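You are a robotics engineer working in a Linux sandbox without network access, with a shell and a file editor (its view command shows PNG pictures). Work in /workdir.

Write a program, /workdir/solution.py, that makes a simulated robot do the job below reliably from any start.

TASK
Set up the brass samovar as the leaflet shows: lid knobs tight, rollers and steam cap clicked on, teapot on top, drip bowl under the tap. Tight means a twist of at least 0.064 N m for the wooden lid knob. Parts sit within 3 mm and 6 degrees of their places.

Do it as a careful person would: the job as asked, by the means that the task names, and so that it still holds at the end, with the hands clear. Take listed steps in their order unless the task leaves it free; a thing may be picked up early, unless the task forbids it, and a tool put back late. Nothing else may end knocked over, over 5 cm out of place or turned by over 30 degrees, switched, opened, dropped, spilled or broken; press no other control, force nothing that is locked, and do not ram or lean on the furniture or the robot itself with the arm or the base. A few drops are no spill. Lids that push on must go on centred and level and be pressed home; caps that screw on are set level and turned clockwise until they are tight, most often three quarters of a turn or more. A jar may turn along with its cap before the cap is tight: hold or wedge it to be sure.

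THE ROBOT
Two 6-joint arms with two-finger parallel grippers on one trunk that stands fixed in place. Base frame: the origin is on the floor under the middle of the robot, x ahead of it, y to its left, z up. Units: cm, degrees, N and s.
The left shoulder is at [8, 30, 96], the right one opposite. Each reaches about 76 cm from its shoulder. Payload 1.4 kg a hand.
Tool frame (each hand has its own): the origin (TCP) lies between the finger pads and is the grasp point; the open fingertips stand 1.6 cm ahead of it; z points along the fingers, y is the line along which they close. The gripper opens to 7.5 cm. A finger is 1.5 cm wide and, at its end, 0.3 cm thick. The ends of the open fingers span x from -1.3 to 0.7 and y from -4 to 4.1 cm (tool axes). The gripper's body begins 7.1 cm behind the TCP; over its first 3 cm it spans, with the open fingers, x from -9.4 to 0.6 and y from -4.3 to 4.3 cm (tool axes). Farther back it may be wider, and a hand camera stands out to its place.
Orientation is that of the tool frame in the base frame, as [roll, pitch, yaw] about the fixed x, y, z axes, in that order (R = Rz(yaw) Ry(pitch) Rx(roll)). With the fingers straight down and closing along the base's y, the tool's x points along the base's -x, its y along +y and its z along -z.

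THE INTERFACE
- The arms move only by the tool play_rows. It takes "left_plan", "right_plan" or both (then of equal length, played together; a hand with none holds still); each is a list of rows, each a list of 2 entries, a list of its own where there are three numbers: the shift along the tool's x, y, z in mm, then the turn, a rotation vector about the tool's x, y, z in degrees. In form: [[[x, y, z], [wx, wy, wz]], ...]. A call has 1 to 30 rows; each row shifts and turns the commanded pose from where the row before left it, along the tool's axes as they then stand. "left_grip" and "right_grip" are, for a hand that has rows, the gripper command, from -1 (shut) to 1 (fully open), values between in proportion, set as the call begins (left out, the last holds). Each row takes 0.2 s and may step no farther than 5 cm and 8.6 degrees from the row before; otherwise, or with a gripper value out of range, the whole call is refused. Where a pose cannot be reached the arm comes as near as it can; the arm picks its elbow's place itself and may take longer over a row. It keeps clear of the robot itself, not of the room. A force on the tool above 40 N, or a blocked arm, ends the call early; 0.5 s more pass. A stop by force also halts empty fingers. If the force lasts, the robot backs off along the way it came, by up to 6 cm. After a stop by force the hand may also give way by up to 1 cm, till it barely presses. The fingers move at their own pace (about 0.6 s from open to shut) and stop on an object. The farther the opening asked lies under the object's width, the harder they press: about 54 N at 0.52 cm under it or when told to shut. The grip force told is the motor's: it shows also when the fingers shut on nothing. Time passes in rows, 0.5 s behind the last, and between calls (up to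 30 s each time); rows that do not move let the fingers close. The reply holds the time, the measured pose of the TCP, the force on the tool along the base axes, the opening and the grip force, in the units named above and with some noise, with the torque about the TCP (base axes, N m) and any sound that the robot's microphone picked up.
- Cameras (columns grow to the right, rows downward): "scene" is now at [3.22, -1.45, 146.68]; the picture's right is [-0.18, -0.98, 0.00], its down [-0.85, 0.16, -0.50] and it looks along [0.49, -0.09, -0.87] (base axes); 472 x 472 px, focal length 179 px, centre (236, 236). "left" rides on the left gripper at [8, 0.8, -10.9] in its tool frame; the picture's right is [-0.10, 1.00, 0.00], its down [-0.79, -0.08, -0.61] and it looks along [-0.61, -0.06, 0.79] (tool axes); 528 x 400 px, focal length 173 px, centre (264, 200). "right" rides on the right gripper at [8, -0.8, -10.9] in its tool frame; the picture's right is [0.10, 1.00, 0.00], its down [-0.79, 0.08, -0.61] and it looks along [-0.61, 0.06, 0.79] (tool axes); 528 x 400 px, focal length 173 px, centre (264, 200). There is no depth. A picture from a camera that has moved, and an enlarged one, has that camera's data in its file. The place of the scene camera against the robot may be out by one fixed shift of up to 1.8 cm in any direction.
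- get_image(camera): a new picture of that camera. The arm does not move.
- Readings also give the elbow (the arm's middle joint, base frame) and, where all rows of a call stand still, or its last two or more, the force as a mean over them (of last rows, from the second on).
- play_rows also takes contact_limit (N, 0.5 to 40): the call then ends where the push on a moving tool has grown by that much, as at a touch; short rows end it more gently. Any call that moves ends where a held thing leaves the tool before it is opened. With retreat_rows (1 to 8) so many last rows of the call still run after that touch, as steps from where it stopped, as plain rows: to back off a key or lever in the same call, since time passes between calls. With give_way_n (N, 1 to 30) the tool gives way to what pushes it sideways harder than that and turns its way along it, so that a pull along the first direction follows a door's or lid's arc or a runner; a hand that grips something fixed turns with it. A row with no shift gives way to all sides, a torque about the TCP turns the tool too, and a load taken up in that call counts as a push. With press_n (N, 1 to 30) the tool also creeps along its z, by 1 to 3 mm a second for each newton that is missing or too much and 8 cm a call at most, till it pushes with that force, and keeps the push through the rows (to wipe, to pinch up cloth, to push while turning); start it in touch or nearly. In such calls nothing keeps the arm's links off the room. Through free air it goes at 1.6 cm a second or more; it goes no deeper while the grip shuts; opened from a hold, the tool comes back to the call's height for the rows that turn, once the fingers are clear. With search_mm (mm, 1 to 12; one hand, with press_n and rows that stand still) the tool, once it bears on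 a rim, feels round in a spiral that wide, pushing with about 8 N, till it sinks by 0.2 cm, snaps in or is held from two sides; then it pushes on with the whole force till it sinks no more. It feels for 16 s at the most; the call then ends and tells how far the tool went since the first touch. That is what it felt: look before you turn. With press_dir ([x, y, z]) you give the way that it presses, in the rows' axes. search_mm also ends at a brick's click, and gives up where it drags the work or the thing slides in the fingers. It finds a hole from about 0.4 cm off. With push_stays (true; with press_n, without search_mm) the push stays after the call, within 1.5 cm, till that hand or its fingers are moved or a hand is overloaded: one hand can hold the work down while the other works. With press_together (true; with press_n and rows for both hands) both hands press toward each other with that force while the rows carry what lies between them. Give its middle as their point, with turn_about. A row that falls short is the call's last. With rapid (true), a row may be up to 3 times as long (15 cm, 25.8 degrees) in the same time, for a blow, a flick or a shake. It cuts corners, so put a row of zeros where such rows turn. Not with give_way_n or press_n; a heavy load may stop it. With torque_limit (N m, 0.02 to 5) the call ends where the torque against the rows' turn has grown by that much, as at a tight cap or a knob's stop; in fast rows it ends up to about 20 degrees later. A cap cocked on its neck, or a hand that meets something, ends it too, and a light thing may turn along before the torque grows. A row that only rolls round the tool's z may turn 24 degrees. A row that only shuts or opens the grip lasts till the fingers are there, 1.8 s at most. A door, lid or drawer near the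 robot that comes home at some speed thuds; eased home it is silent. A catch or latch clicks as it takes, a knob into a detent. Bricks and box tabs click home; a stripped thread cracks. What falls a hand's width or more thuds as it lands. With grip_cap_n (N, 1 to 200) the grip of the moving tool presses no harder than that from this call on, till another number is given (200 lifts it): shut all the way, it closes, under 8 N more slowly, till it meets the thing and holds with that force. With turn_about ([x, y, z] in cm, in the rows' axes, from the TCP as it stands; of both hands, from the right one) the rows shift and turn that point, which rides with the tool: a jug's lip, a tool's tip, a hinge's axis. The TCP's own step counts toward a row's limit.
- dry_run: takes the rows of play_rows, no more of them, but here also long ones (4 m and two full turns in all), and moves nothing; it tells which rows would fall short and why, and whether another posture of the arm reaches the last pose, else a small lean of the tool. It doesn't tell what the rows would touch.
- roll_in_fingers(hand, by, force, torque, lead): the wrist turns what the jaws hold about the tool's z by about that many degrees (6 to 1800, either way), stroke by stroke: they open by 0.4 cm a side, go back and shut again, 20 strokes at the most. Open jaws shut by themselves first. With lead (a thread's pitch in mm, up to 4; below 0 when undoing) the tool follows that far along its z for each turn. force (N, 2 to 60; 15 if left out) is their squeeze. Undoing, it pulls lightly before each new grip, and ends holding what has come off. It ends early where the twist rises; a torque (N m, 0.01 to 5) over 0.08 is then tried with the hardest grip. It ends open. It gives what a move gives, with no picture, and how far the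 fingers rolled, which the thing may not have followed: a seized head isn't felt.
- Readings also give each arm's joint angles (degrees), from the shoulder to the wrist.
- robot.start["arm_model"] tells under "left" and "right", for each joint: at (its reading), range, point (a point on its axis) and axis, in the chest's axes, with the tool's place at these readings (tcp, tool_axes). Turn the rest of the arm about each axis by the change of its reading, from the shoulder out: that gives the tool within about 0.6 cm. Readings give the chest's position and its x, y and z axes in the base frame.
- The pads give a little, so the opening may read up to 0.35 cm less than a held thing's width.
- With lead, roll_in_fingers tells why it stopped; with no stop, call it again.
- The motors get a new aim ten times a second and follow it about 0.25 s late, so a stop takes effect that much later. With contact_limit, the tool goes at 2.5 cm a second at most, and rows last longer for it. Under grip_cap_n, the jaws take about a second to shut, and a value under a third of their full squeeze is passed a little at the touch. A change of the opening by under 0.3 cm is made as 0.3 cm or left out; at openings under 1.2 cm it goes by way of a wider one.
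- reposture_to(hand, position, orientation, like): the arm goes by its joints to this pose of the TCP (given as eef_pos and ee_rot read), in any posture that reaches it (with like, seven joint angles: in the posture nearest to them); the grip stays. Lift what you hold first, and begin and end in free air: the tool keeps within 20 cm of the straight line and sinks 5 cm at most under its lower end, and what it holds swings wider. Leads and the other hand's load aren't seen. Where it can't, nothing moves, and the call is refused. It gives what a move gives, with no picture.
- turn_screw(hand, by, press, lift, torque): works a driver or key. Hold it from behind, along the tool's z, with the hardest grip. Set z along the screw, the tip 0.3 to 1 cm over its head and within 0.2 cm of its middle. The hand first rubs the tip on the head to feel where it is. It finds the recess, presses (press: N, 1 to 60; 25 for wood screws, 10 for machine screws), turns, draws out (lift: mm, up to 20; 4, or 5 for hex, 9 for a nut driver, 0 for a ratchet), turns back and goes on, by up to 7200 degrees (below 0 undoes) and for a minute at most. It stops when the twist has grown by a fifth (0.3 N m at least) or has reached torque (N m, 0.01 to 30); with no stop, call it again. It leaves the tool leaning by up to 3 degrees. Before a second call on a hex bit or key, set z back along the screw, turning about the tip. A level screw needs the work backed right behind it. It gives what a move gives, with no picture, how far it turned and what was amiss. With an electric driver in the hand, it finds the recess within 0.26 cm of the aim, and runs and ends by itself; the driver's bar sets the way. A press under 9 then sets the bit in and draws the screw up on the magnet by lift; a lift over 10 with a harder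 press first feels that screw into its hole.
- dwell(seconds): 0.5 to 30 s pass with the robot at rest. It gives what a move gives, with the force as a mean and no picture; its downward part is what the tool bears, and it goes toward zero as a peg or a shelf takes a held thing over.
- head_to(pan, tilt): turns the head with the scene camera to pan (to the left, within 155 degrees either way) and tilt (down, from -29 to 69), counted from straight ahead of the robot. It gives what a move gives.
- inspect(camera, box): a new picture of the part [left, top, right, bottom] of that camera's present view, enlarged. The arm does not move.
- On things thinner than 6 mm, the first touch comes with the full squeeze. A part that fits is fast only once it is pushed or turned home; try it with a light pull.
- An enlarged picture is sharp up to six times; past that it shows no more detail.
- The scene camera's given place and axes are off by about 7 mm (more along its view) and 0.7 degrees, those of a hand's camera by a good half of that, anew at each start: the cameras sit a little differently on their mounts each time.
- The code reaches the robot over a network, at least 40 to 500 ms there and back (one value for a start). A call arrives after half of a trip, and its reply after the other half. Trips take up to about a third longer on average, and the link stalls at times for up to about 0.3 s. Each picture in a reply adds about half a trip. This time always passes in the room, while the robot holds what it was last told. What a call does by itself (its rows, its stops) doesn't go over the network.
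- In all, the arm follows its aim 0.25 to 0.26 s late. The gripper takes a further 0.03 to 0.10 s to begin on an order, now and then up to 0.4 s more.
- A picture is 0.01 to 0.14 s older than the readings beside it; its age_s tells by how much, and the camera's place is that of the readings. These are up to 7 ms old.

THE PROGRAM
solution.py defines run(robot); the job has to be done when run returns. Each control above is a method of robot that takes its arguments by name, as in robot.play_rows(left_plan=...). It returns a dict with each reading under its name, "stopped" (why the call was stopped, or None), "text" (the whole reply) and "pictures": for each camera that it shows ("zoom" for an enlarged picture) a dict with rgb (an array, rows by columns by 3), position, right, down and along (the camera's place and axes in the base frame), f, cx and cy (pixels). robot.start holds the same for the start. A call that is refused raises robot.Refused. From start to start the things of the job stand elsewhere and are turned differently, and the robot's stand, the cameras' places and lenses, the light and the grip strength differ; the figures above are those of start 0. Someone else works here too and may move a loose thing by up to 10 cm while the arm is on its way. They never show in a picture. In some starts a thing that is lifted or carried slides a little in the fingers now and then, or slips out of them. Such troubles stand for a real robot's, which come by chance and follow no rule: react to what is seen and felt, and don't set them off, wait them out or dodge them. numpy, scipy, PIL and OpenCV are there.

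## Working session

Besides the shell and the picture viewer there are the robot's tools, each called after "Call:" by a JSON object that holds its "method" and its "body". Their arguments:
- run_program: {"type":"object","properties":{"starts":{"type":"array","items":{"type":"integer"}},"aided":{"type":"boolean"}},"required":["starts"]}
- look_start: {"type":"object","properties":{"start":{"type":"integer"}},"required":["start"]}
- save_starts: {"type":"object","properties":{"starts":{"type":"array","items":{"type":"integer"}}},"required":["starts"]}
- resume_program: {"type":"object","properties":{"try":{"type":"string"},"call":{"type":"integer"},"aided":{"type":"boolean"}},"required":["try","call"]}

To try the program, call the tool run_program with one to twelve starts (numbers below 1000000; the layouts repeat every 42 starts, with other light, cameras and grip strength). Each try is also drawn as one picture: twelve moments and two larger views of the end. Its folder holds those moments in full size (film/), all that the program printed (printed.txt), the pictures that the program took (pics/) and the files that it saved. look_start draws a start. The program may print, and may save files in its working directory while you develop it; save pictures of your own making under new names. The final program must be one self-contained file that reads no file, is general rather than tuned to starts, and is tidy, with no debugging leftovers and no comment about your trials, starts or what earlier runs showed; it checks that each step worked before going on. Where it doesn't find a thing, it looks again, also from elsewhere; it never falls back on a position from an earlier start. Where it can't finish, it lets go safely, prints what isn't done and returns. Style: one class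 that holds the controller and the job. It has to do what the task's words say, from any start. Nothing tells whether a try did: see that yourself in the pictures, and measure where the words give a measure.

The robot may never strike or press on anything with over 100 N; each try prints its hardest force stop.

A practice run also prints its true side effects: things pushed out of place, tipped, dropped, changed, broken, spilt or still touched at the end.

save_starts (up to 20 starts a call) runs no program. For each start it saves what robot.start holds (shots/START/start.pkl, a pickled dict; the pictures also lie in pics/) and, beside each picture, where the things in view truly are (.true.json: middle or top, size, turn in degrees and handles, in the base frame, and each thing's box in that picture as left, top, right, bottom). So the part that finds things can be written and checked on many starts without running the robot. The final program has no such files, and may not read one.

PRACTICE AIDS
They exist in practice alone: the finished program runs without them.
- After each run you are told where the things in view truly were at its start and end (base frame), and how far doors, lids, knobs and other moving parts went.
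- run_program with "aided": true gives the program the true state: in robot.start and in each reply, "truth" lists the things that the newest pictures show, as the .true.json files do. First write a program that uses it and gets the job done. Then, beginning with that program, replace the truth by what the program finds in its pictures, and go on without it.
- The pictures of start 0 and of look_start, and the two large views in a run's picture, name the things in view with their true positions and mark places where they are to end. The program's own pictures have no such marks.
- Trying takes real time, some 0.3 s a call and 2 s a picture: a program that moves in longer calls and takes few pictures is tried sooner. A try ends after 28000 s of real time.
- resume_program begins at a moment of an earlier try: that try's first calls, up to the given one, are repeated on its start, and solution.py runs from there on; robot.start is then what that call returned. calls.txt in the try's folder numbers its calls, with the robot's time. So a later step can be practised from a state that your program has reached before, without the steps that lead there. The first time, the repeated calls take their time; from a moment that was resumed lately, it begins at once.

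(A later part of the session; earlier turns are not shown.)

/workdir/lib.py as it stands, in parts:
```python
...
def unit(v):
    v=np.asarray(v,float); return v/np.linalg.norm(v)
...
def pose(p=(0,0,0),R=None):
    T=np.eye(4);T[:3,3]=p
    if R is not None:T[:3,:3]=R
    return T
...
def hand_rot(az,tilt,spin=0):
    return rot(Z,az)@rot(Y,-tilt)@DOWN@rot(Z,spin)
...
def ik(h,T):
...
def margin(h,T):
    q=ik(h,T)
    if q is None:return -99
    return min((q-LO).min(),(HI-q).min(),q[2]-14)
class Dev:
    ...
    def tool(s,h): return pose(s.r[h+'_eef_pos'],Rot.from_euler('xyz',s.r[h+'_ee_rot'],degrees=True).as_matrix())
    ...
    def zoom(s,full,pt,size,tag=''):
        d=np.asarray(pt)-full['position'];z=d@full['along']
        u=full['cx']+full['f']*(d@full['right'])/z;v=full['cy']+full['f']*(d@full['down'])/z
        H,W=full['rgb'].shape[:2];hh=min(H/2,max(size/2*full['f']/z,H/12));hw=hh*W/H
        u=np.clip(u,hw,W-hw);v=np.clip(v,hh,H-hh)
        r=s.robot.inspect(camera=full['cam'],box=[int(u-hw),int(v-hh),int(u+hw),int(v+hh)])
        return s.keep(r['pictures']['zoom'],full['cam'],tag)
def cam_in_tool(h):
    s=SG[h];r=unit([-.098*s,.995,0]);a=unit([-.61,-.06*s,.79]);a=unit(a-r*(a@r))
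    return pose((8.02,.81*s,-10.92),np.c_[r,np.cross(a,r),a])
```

View /workdir/tmp/a.png

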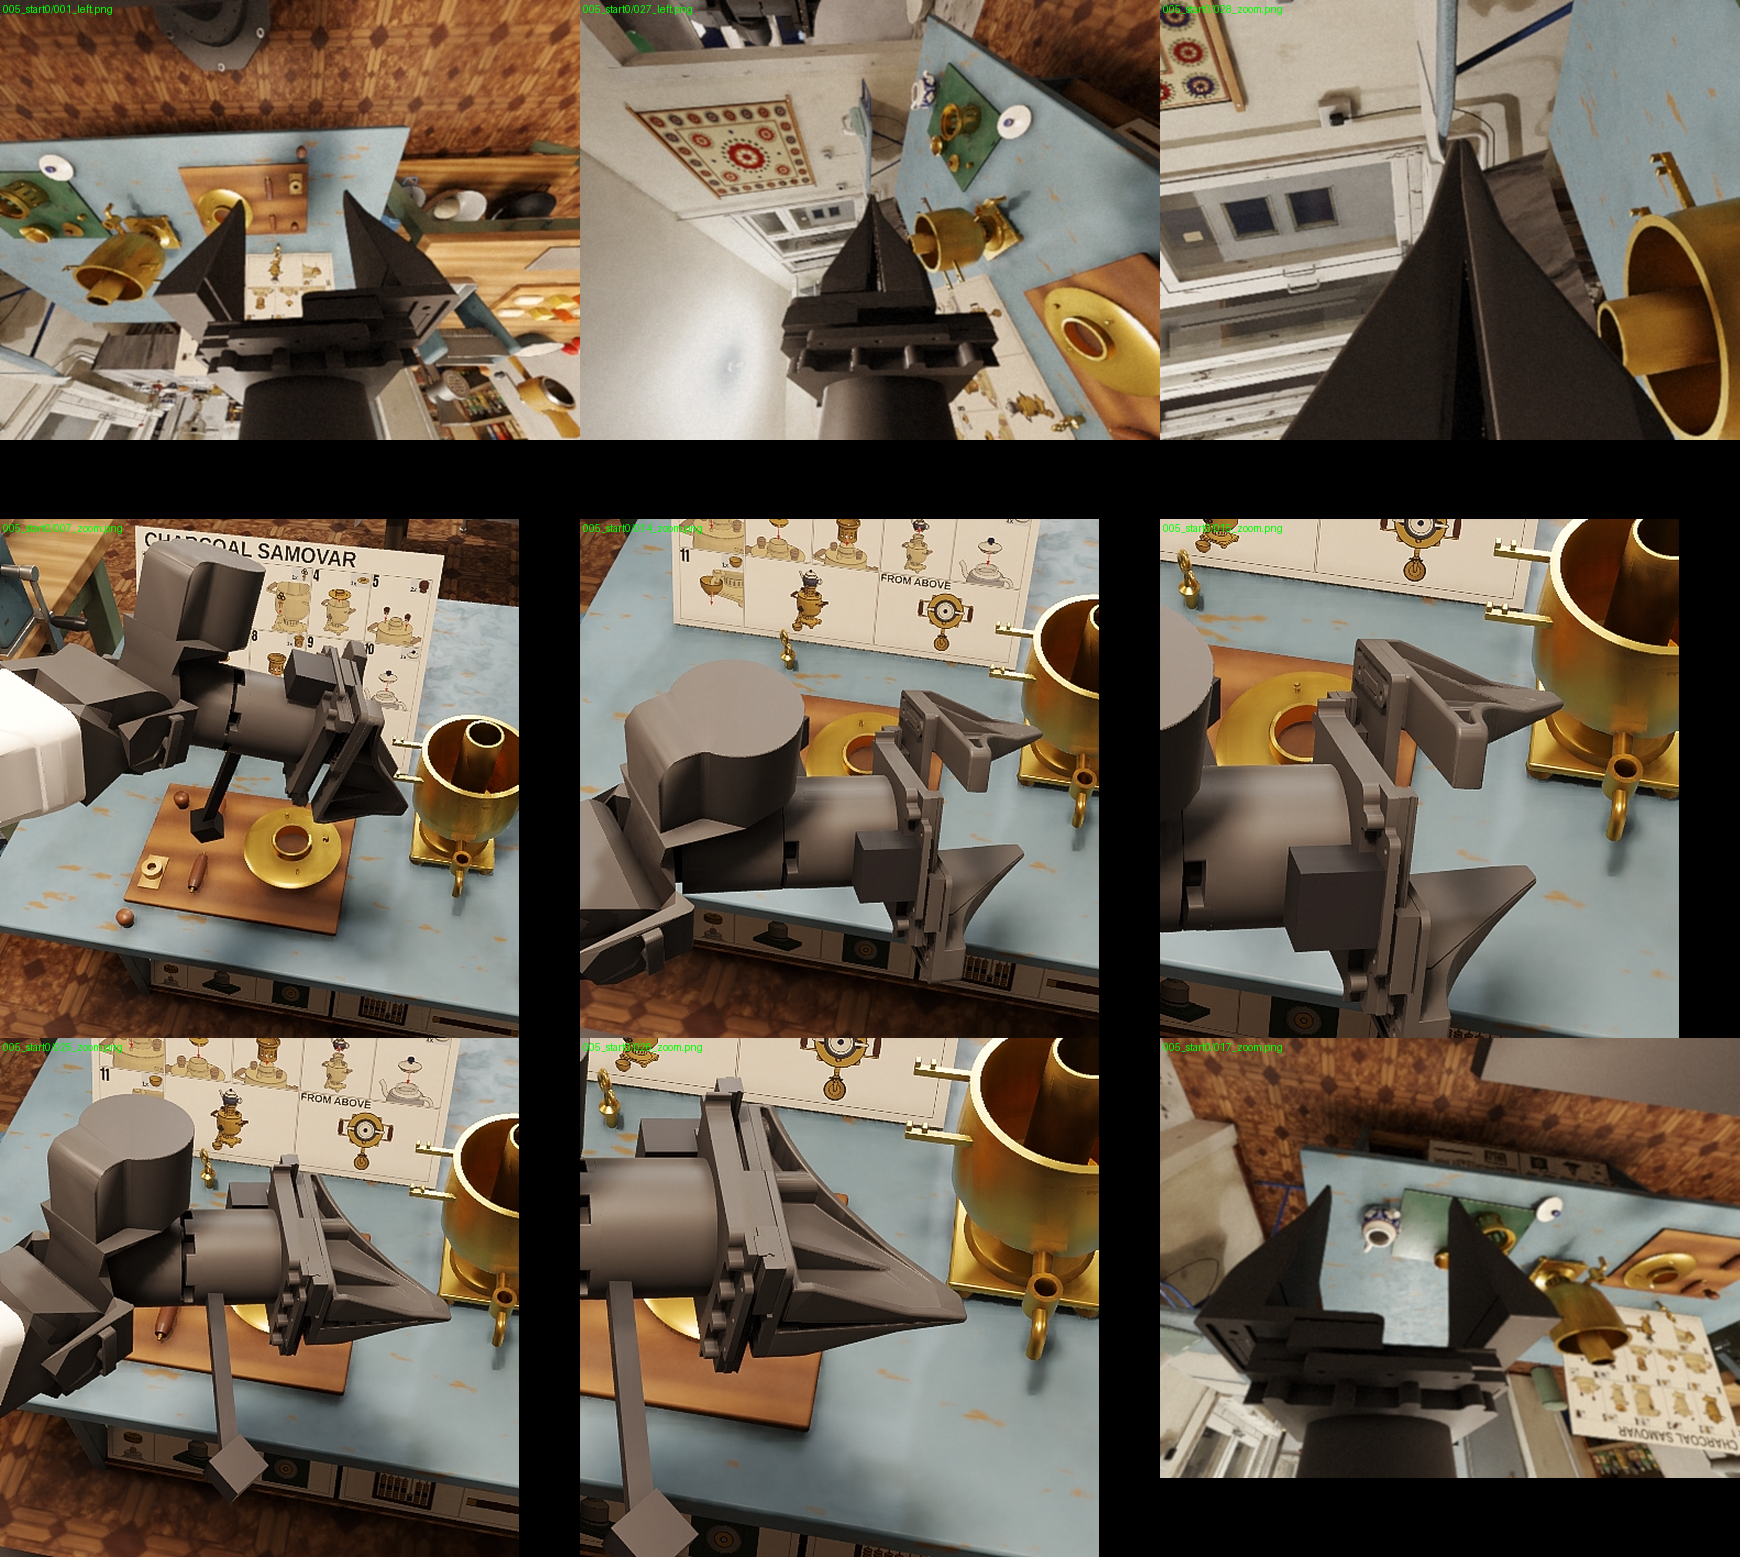

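```bash
cd /workdir
cat >> lib.py <<'EOF'
def view_pose(h,campos,target,ang,spin=0):
    d=np.asarray(target,float)-campos
    az=np.degrees(np.arctan2(d[1],d[0]));t=np.degrees(np.arctan2(np.hypot(d[0],d[1]),-d[2]))-37.6+ang
    R=hand_rot(az,t,spin)
    return pose(campos-R@cam_in_tool(h)[:3,3],R)
EOF
cat > views.py <<'EOF'
from lib import *
S=np.array([56.4,-8,0])
K1=(54.7,30.2,76.2);K2=(35.8,32,75.2);R1=(43.7,24.7,75.8);LID=(50,13.3,76.2);KEY=(62.8,25.3,77)
V=[
('left',(24,36,81),K2,38,[(K2,4,'knob'),((40,29,76),12,'stand'),(R1,8,'roller')]),
('left',(38,39,84),R1,35,[(R1,8,'roller'),(K2,4,'knob'),(LID,15,'lid')]),
('left',(46,38,83),KEY,36,[(KEY,8,'key'),(K1,4,'knob')]),
('left',(50,20,85),KEY,30,[(KEY,8,'key'),(K1,4,'knob')]),
('left',(40,22,95),(46,22,76),12,[(R1,8,'roller'),(LID,15,'lid'),((40,30,76),8,'stand')]),
('left',(32,16,82),LID,38,[(LID,15,'lid'),(LID,7,'lid'),(R1,8,'roller')]),
('left',(38,12,92),LID,20,[(LID,15,'lid'),(LID,7,'lid')]),
('left',(36,10,90),(56,-8,86),30,[((54,-8,85),24,'sam'),((46,-8,81),9,'tap'),((56,1,90),9,'fork')]),
('left',(50,14,96),(56,0,90),30,[((56,-8,88),22,'sam'),((46,-8,81),9,'tap'),((56,1,90),9,'fork')]),
('left',(42,4,106),(56,-6,91),20,[((56,-8,88),22,'sam'),((46,-8,81),9,'tap'),((56,1,90),9,'fork')]),
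('left',(24,30,110),(40,30,74),10,[]),
('right',(26,-22,81),(37.2,-19.4,75.9),38,[((37.2,-19.4,75.9),7,'tlid'),((42.7,-30,78),10,'crown'),((54,-8,85),24,'sam')]),
('right',(28,-36,82),(42.7,-30,78),40,[((42.7,-30,78),10,'crown'),((37.2,-19.4,75.9),7,'tlid'),((46.1,-52.2,77.5),16,'pot')]),
('right',(34,-64,83),(46.1,-52.2,77.5),38,[((46.1,-52.2,77.5),16,'pot')]),
('right',(36,-48,94),(46.1,-52.2,77.5),20,[((46.1,-52.2,77.5),16,'pot'),((42.7,-30,78),10,'crown')]),
('right',(42,-42,84),(53.6,-34,76.5),40,[((53.6,-36.2,76.5),8,'bowl'),((53.9,-28.4,76.2),6,'flue'),((50,-23.1,75.7),3,'steam')]),
('right',(42,-32,94),(52,-30,76.5),15,[((53.6,-36.2,76.5),8,'bowl'),((53.9,-28.4,76.2),6,'flue'),((50,-23.1,75.7),3,'steam'),((42.7,-30,78),10,'crown')]),
('right',(37,-19,83),(52,-26,76),36,[((53.9,-28.4,76.2),6,'flue'),((50,-23.1,75.7),3,'steam'),((53.6,-36.2,76.5),8,'bowl'),((46,-8,81),9,'tap')]),
('right',(42,-28,88),(52,-8,84),25,[((54,-8,85),24,'sam'),((46,-8,81),9,'tap'),((56,-17,90),9,'fork')]),
('right',(30,-10,90),(56,-8,87),25,[((54,-8,85),24,'sam'),((46,-8,81),9,'tap'),((56,-17,90),9,'fork')]),
('right',(38,-9,97),(50,-8,84),15,[((54,-8,85),24,'sam'),((46,-8,81),9,'tap'),((56,-17,90),9,'fork')]),
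]
if __name__=='__main__':
  for h,c,t,a,_ in V:
    T=view_pose(h,np.array(c,float),t,a);print(h,c,(T@[0,0,1.6,1])[:3],round(margin(h,T)),ik(h,T))
EOF
python3 views.py
```

```text
left (24, 36, 81) [37.68 30.51 83.09] 4 [-16.49   5.   170.96 -56.74  58.37 -16.35]
left (38, 39, 84) [42.75 24.9  84.52] 30 [-13.08  20.53 122.46  22.76  31.73 -73.38]
left (46, 38, 83) [56.96 28.7  86.88] 42 [-12.4   31.04 121.   -36.14  43.53 -19.39]
left (50, 20, 85) [64.   24.92 83.71] 62 [ 11.49  43.91  87.39   1.59 116.28  22.36]
left (40, 22, 95) [46.18 21.19 81.48] 14 [10.59 56.73 56.71 74.49 88.52 10.49]
left (32, 16, 82) [46.06 13.07 85.94] 25 [ 31.07  19.4  150.03 -60.82 111.47   7.02]
left (38, 12, 92) [49.8  12.46 82.93] 46 [23.02 40.36 80.65 41.56 99.5  27.74]
left (36, 10, 90) [46.05 -0.13 94.24] 43 [ 34.54  12.04 131.81 -37.66  82.85  -2.07]
left (50, 14, 96) [55.1   0.04 96.92] 50 [ 21.59  32.68  80.21  15.41  51.68 -26.1 ]
left (42, 4, 106) [52.4  -4.42 99.47] -99 None
left (24, 30, 110) [31.21 29.19 97.  ] 8 [ 1.51  8.75 94.56 80.34 89.9   1.51]
right (26, -22, 81) [ 40.12 -17.89  83.36] 10 [ 24.06  11.86 165.28 -63.23 100.07   4.43]
right (28, -36, 82) [ 40.55 -30.    87.3 ] 5 [-18.77  11.35 169.62 -75.58  50.06 -10.02]
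right (34, -64, 83) [ 43.72 -53.39  86.85] 6 [ -52.83   51.18   73.69   76.41   18.96 -112.39]
right (36, -48, 94) [ 46.61 -51.53  84.16] 42 [-28.03  39.41  78.99  45.72  88.51  -5.24]
right (42, -42, 84) [ 53.69 -32.96  85.82] 43 [-17.42  25.8  122.06 -19.93  44.72 -28.97]
right (42, -32, 94) [ 51.27 -29.32  82.66] 31 [ 1.29 47.67 67.83 56.98 88.68 -9.94]
right (37, -19, 83) [ 50.68 -24.49  85.1 ] 41 [ 20.57  21.51 134.16 -32.56 130.54  22.96]
right (42, -28, 88) [ 47.83 -14.54  90.56] 35 [  3.18  15.75 124.41  -9.97  36.8  -34.08]
right (30, -10, 90) [44.35 -8.08 93.47] 37 [ 42.47   4.72 137.58 -28.49 125.62  14.42]
right (38, -9, 97) [49.74 -7.21 88.02] 35 [28.54 42.43 65.48 53.48 98.   22.46]
```

```bash
cd /workdir && cat > solution.py <<'EOF'
import sys; sys.path.insert(0,'/workdir')
from views import *
def run(robot):
    d=Dev(robot)
    d.goj('left',pose((25,40,104),hand_rot(20,20)),grip=-1)
    d.goj('right',pose((25,-45,104),hand_rot(-30,20)),grip=-1)
    d.r=robot.head_to(pan=0,tilt=52)
    f=d.pic('scene','map')
    for y in (36,18,0,-18,-36,-52):
        for x in (42,60): d.zoom(f,(x,y,74),32,'map')
    d.zoom(f,(54,-8,85),28,'sam')
    for i,(h,c,t,a,zs) in enumerate(V):
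        c=np.array(c,float)
        if i in(7,8,18,19): c=c-3*unit(np.array(t)-c)
        if i==9: c=np.array([38,8,106.]);a=25
        T=view_pose(h,c,t,a)
        up=lambda A:pose([A[0,3],A[1,3],max(A[2,3],min(A[2,3]+9,100))],A[:3,:3])
        if margin(h,T)<0: print('skip',i);continue
        if margin(h,up(d.cmd[h]))>0: d.goj(h,up(d.cmd[h]))
        if margin(h,up(T))>0: d.goj(h,up(T))
        d.goj(h,T)
        print(i,d.tool(h)[:3,3]-T[:3,3],rv(d.tool(h)[:3,:3]@T[:3,:3].T),d.r[h+'_contact_force'])
        f=d.pic(h,f'v{i}')
        for p,s,n in zs: d.zoom(f,p,s*1.25,f'v{i}_{n}')
EOF
```

```text
(no output)
```

Call:
{"method": "run_program", "body": {"starts": [0], "aided": true}}

```text
start 0: the program ran to its end; ended at 312 s after 166 calls; force stops 0; side effects: coal samovar is still touched; picture: runs/006_start0/film.png
truly, at the start (base frame, cm): brass charcoal samovar middle [53.0, -8.0, 84.3], turned -90.0 degrees; brass ring lid middle [50.0, 13.3, 76.2], turned 20.0 degrees; brass tap key middle [62.8, 25.3, 77.0], turned -145.0 degrees; flue cap middle [53.9, -28.4, 76.2], turned 178.0 degrees; brass crown middle [42.7, -30.0, 78.0], turned 178.0 degrees; little blue teapot middle [46.1, -52.2, 77.5], turned -25.0 degrees; little teapot lid middle [37.2, -19.4, 75.9], turned -63.0 degrees; brass drip bowl middle [53.6, -36.2, 76.5], turned 178.0 degrees; wooden lid knob middle [54.7, 30.2, 76.2], turned 116.0 degrees; wooden handle roller middle [43.7, 24.7, 75.8], turned 90.0 degrees; wooden lid knob middle [35.8, 32.0, 75.2], turned -167.0 degrees; wooden handle roller middle [53.5, 24.7, 75.8], turned 90.0 degrees; small steam cap middle [50.0, -23.1, 75.7], turned 178.0 degrees; striped cutting board middle [48.5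, 19.5, 75.3], turned 0.0 degrees; dark green enamel board middle [47.9, -34.8, 74.5], turned 178.0 degrees
truly, at the end (base frame, cm): brass charcoal samovar middle [53.0, -8.0, 84.3], turned -90.0 degrees; brass ring lid middle [50.0, 13.3, 76.2], turned 20.0 degrees; brass tap key middle [62.8, 25.3, 77.0], turned -145.0 degrees; flue cap middle [53.5, -25.3, 76.2], turned 177.0 degrees; brass crown middle [42.7, -30.0, 78.0], turned 178.0 degrees; little teapot lid middle [37.2, -19.4, 75.9], turned -63.0 degrees; brass drip bowl middle [53.6, -36.2, 76.5], turned 178.0 degrees; wooden lid knob middle [54.7, 30.2, 76.2], turned 116.0 degrees; wooden handle roller middle [43.7, 24.7, 75.8], turned 90.0 degrees; wooden lid knob middle [35.8, 32.0, 75.2], turned -167.0 degrees; wooden handle roller middle [53.5, 24.7, 75.8], turned 90.0 degrees; small steam cap middle [50.0, -23.1, 75.7], turned 178.0 degrees; striped cutting board middle [48.5, 19.5, 75.3], turned 0.0 degrees; dark green enamel board middle [47.9, -34.8, 74.5], turned 178.0 degrees; samovar leaflet middle [76.4, 20.0, 87.3], turned -90.0 degrees
truly, parts that move: noodle machine crank turns from 0 (shut) to 360 (open) degrees: 0 at the start, 0 to 0 on the way, 0 at the end
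0 [0.18 0.18 0.2 ] [0.01 0.04 0.43] [-0.1, 0.4, 1.5]
1 [0.31 0.24 0.52] [ 0.45 -0.43  0.41] [-0.4, 0.0, 1.3]
2 [0.16 0.09 0.85] [ 0.38 -0.95 -0.55] [-0.6, 1.2, 1.4]
3 [0.18 0.03 0.99] [-0.14 -0.61 -0.47] [-1.5, 1.7, 2.6]
4 [ 0.23 -0.04  0.29] [ 0.6  -1.07  0.32] [-1.8, -0.6, -0.3]
5 [ 0.24 -0.14  0.37] [-0.63 -0.29  0.02] [-0.1, -0.2, 1.4]
6 [ 0.25 -0.11  0.92] [ 0.29 -1.   -0.31] [-0.1, -0.5, 0.8]
7 [0.17 0.13 0.7 ] [-0.28 -0.23  0.79] [-0.1, 0.4, 1.6]
8 [-0.04 -0.11  0.81] [-0.05 -0.39  0.51] [0.1, -0.5, 1.4]
9 [ 0.22 -0.01 -0.9 ] [ 0.24  0.78 -0.8 ] [-0.4, 0.2, -1.7]
10 [ 0.03 -0.26  0.09] [-0.39  0.86 -0.57] [3.2, -0.1, 1.5]
11 [0.11 0.07 0.16] [-0.17  0.04  0.16] [1.2, -0.3, 2.4]
12 [ 0.22 -0.1  -0.  ] [ 0.13  0.12 -0.22] [0.0, -0.5, 1.8]
13 [0.02 0.16 0.18] [-0.84  0.54  0.25] [-0.7, 3.0, -0.2]
14 [ 0.16 -0.15  0.81] [-0.11 -0.77  0.24] [0.7, -0.7, 2.4]
15 [ 0.29 -0.34  0.66] [-0.51 -0.26 -0.66] [0.5, -0.9, 1.4]
16 [0.22 0.09 0.81] [ 0.6  -0.97  0.15] [0.0, -0.7, 1.2]
17 [0.23 0.08 0.48] [-0.02 -0.24  0.4 ] [-0.1, -0.2, 0.9]
18 [0.12 0.07 0.35] [-0.62 -0.22 -0.34] [0.2, 0.1, 1.7]
19 [0.03 0.14 0.41] [ 0.07 -0.06  0.59] [-0.2, -0.4, 1.6]
20 [0.17 0.22 2.57] [ 0.59 -2.55  0.48] [-0.3, -0.1, 9.6]
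```

```bash
cd /workdir && cat > pm.py <<'EOF'
import sys,pickle,numpy as np
from PIL import Image, ImageDraw
def pm(files,out,cols,scale,flip=True):
    ims=[]
    for f in files:
        p=pickle.load(open(f,'rb'));a=p['rgb']
        if flip and p['cam']!='scene':a=a[::-1,::-1]
        i=Image.fromarray(np.ascontiguousarray(a));i=i.resize((int(i.width*scale),int(i.height*scale)),Image.LANCZOS)
        ImageDraw.Draw(i).text((3,3),f.split('/')[-1],fill=(0,255,0));ims.append(i)
    w=max(i.width for i in ims);h=max(i.height for i in ims);cols=min(cols,len(ims))
    M=Image.new('RGB',(w*cols,h*((len(ims)+cols-1)//cols)))
    for k,i in enumerate(ims):M.paste(i,((k%cols)*w,(k//cols)*h))
    M.save(out)
if __name__=='__main__': pm(sys.argv[4:],sys.argv[1],int(sys.argv[2]),float(sys.argv[3]))
EOF
R=runs/006_start0; python3 pm.py tmp/a.png 4 0.9 $R/*knob.pkl $R/*stand.pkl $R/*roller.pkl $R/*key.pkl $R/*_lid.pkl | head; ls $R/*.pkl | wc -l
```

```text
91
```

View /workdir/tmp/a.png

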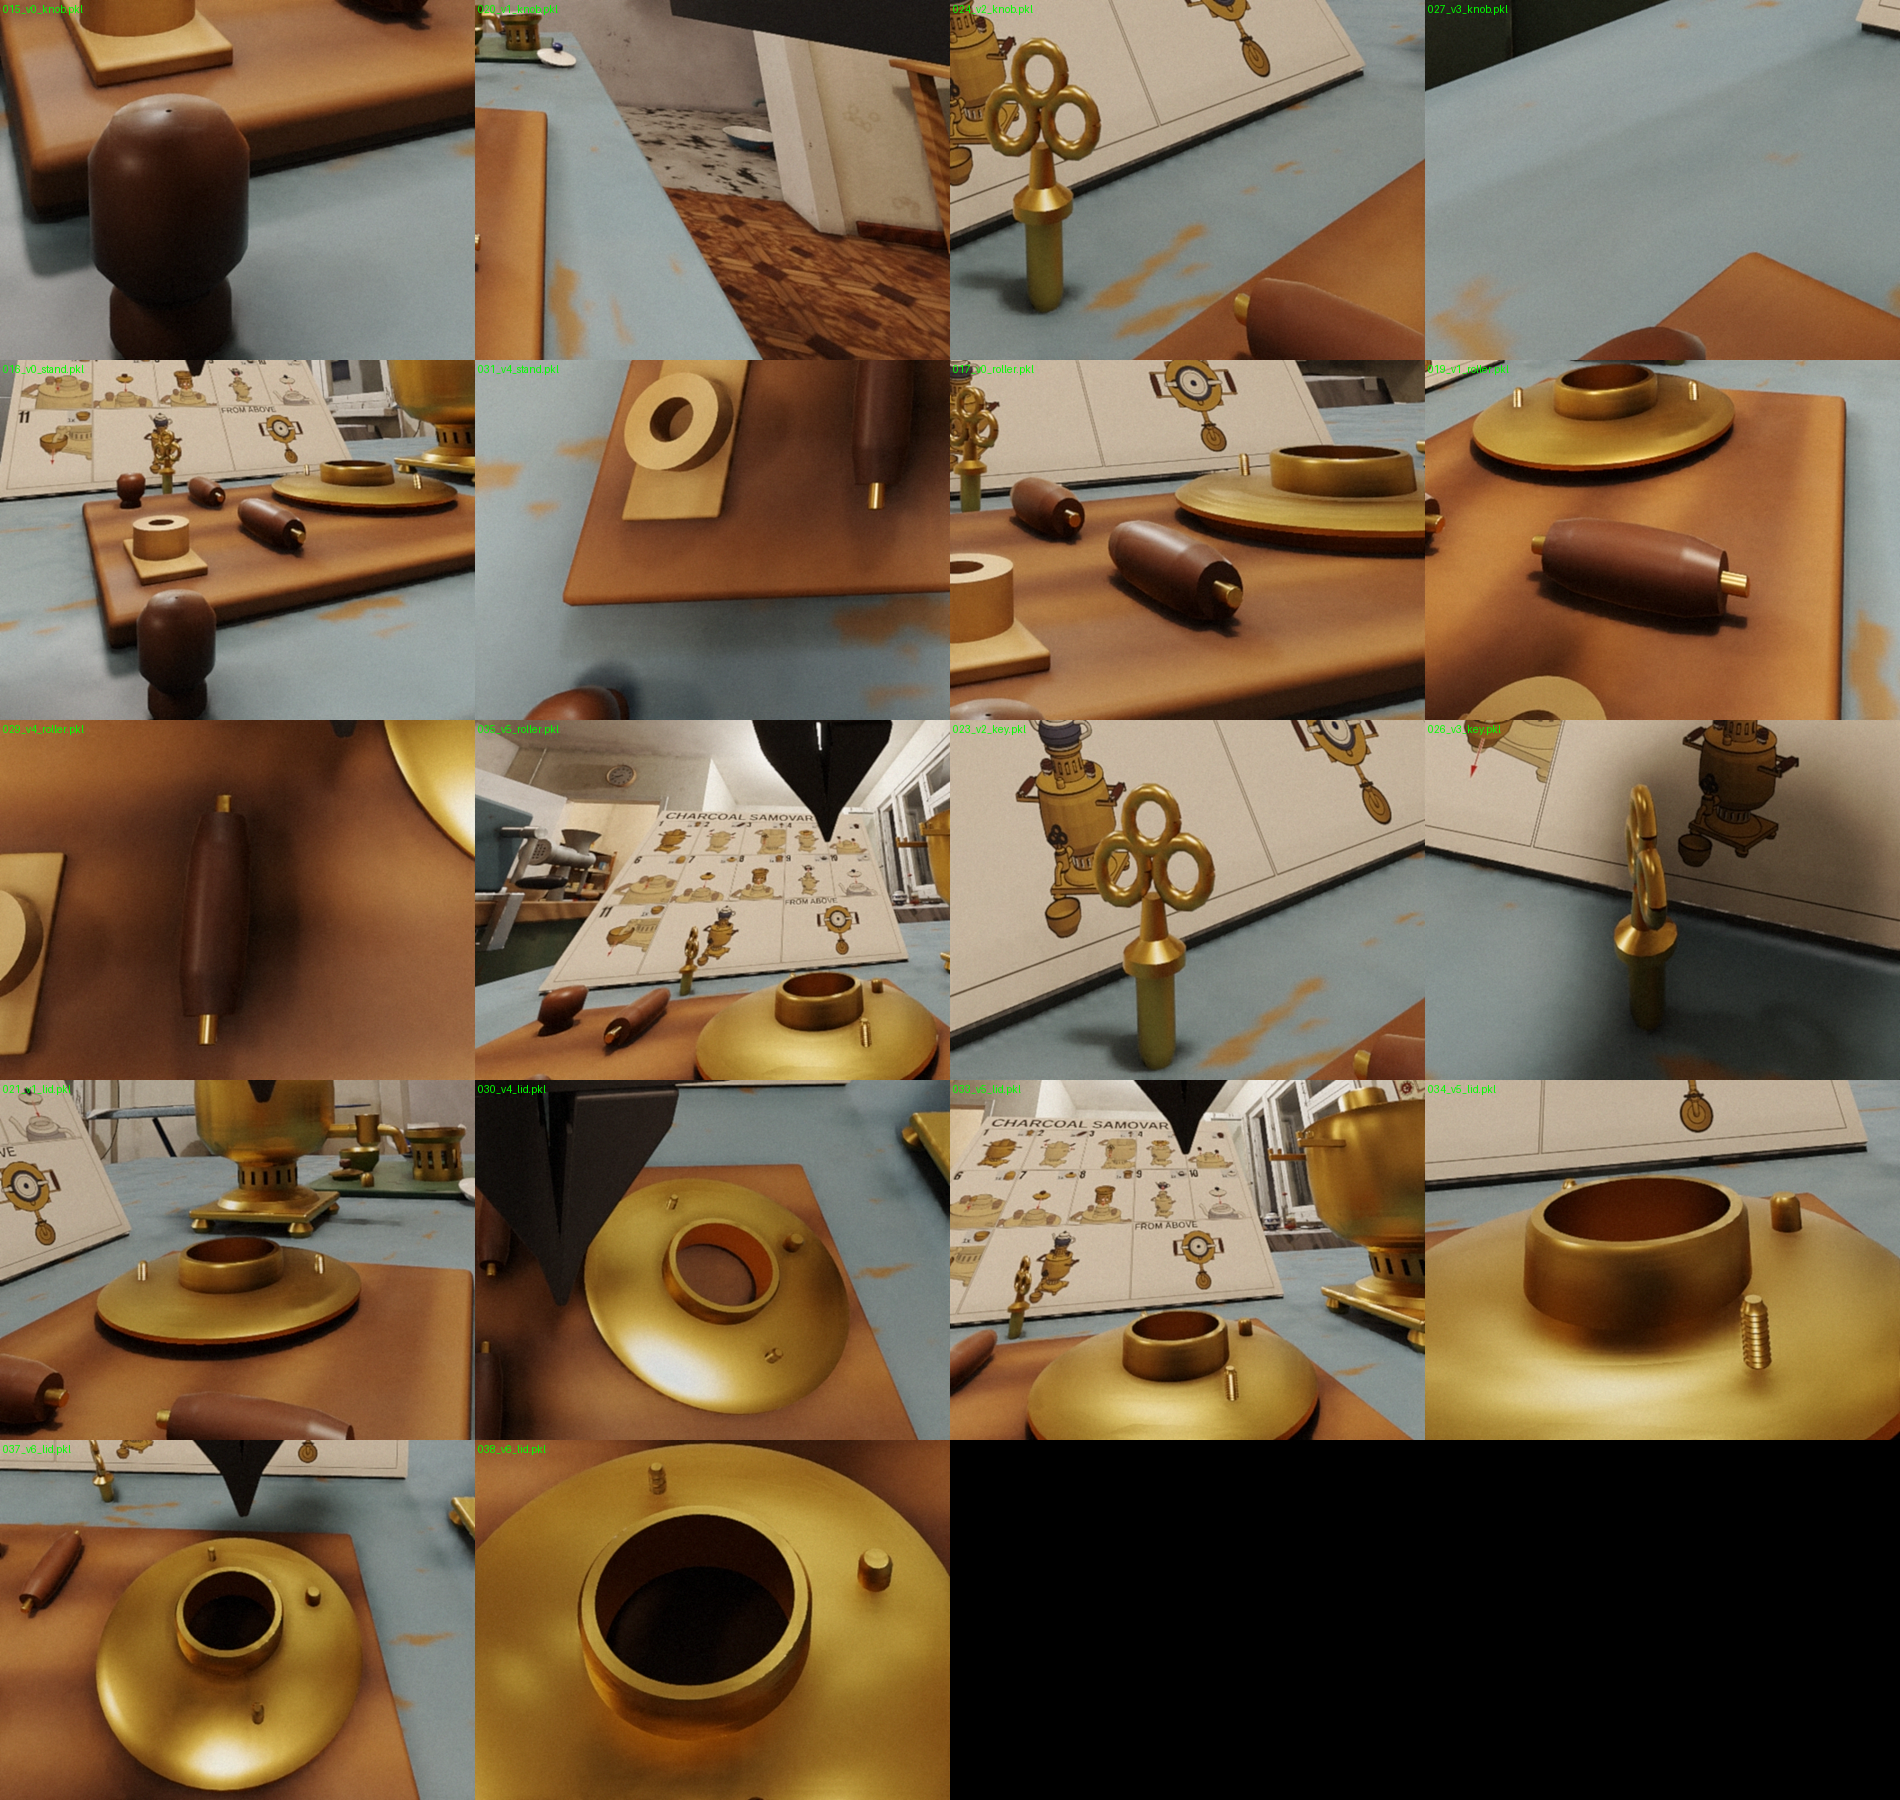

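```bash
cd /workdir && R=runs/006_start0; python3 pm.py tmp/a.png 4 0.9 $R/*v[0-9]*_sam.pkl $R/*v{7,8,9,17,18,19}_tap.pkl $R/*v{7,8,9,18,19}_fork.pkl; python3 pm.py tmp/b.png 4 0.9 $R/*tlid.pkl $R/*crown.pkl $R/*pot.pkl $R/*bowl.pkl $R/*flue.pkl $R/*steam.pkl
```

```text
(no output)
```

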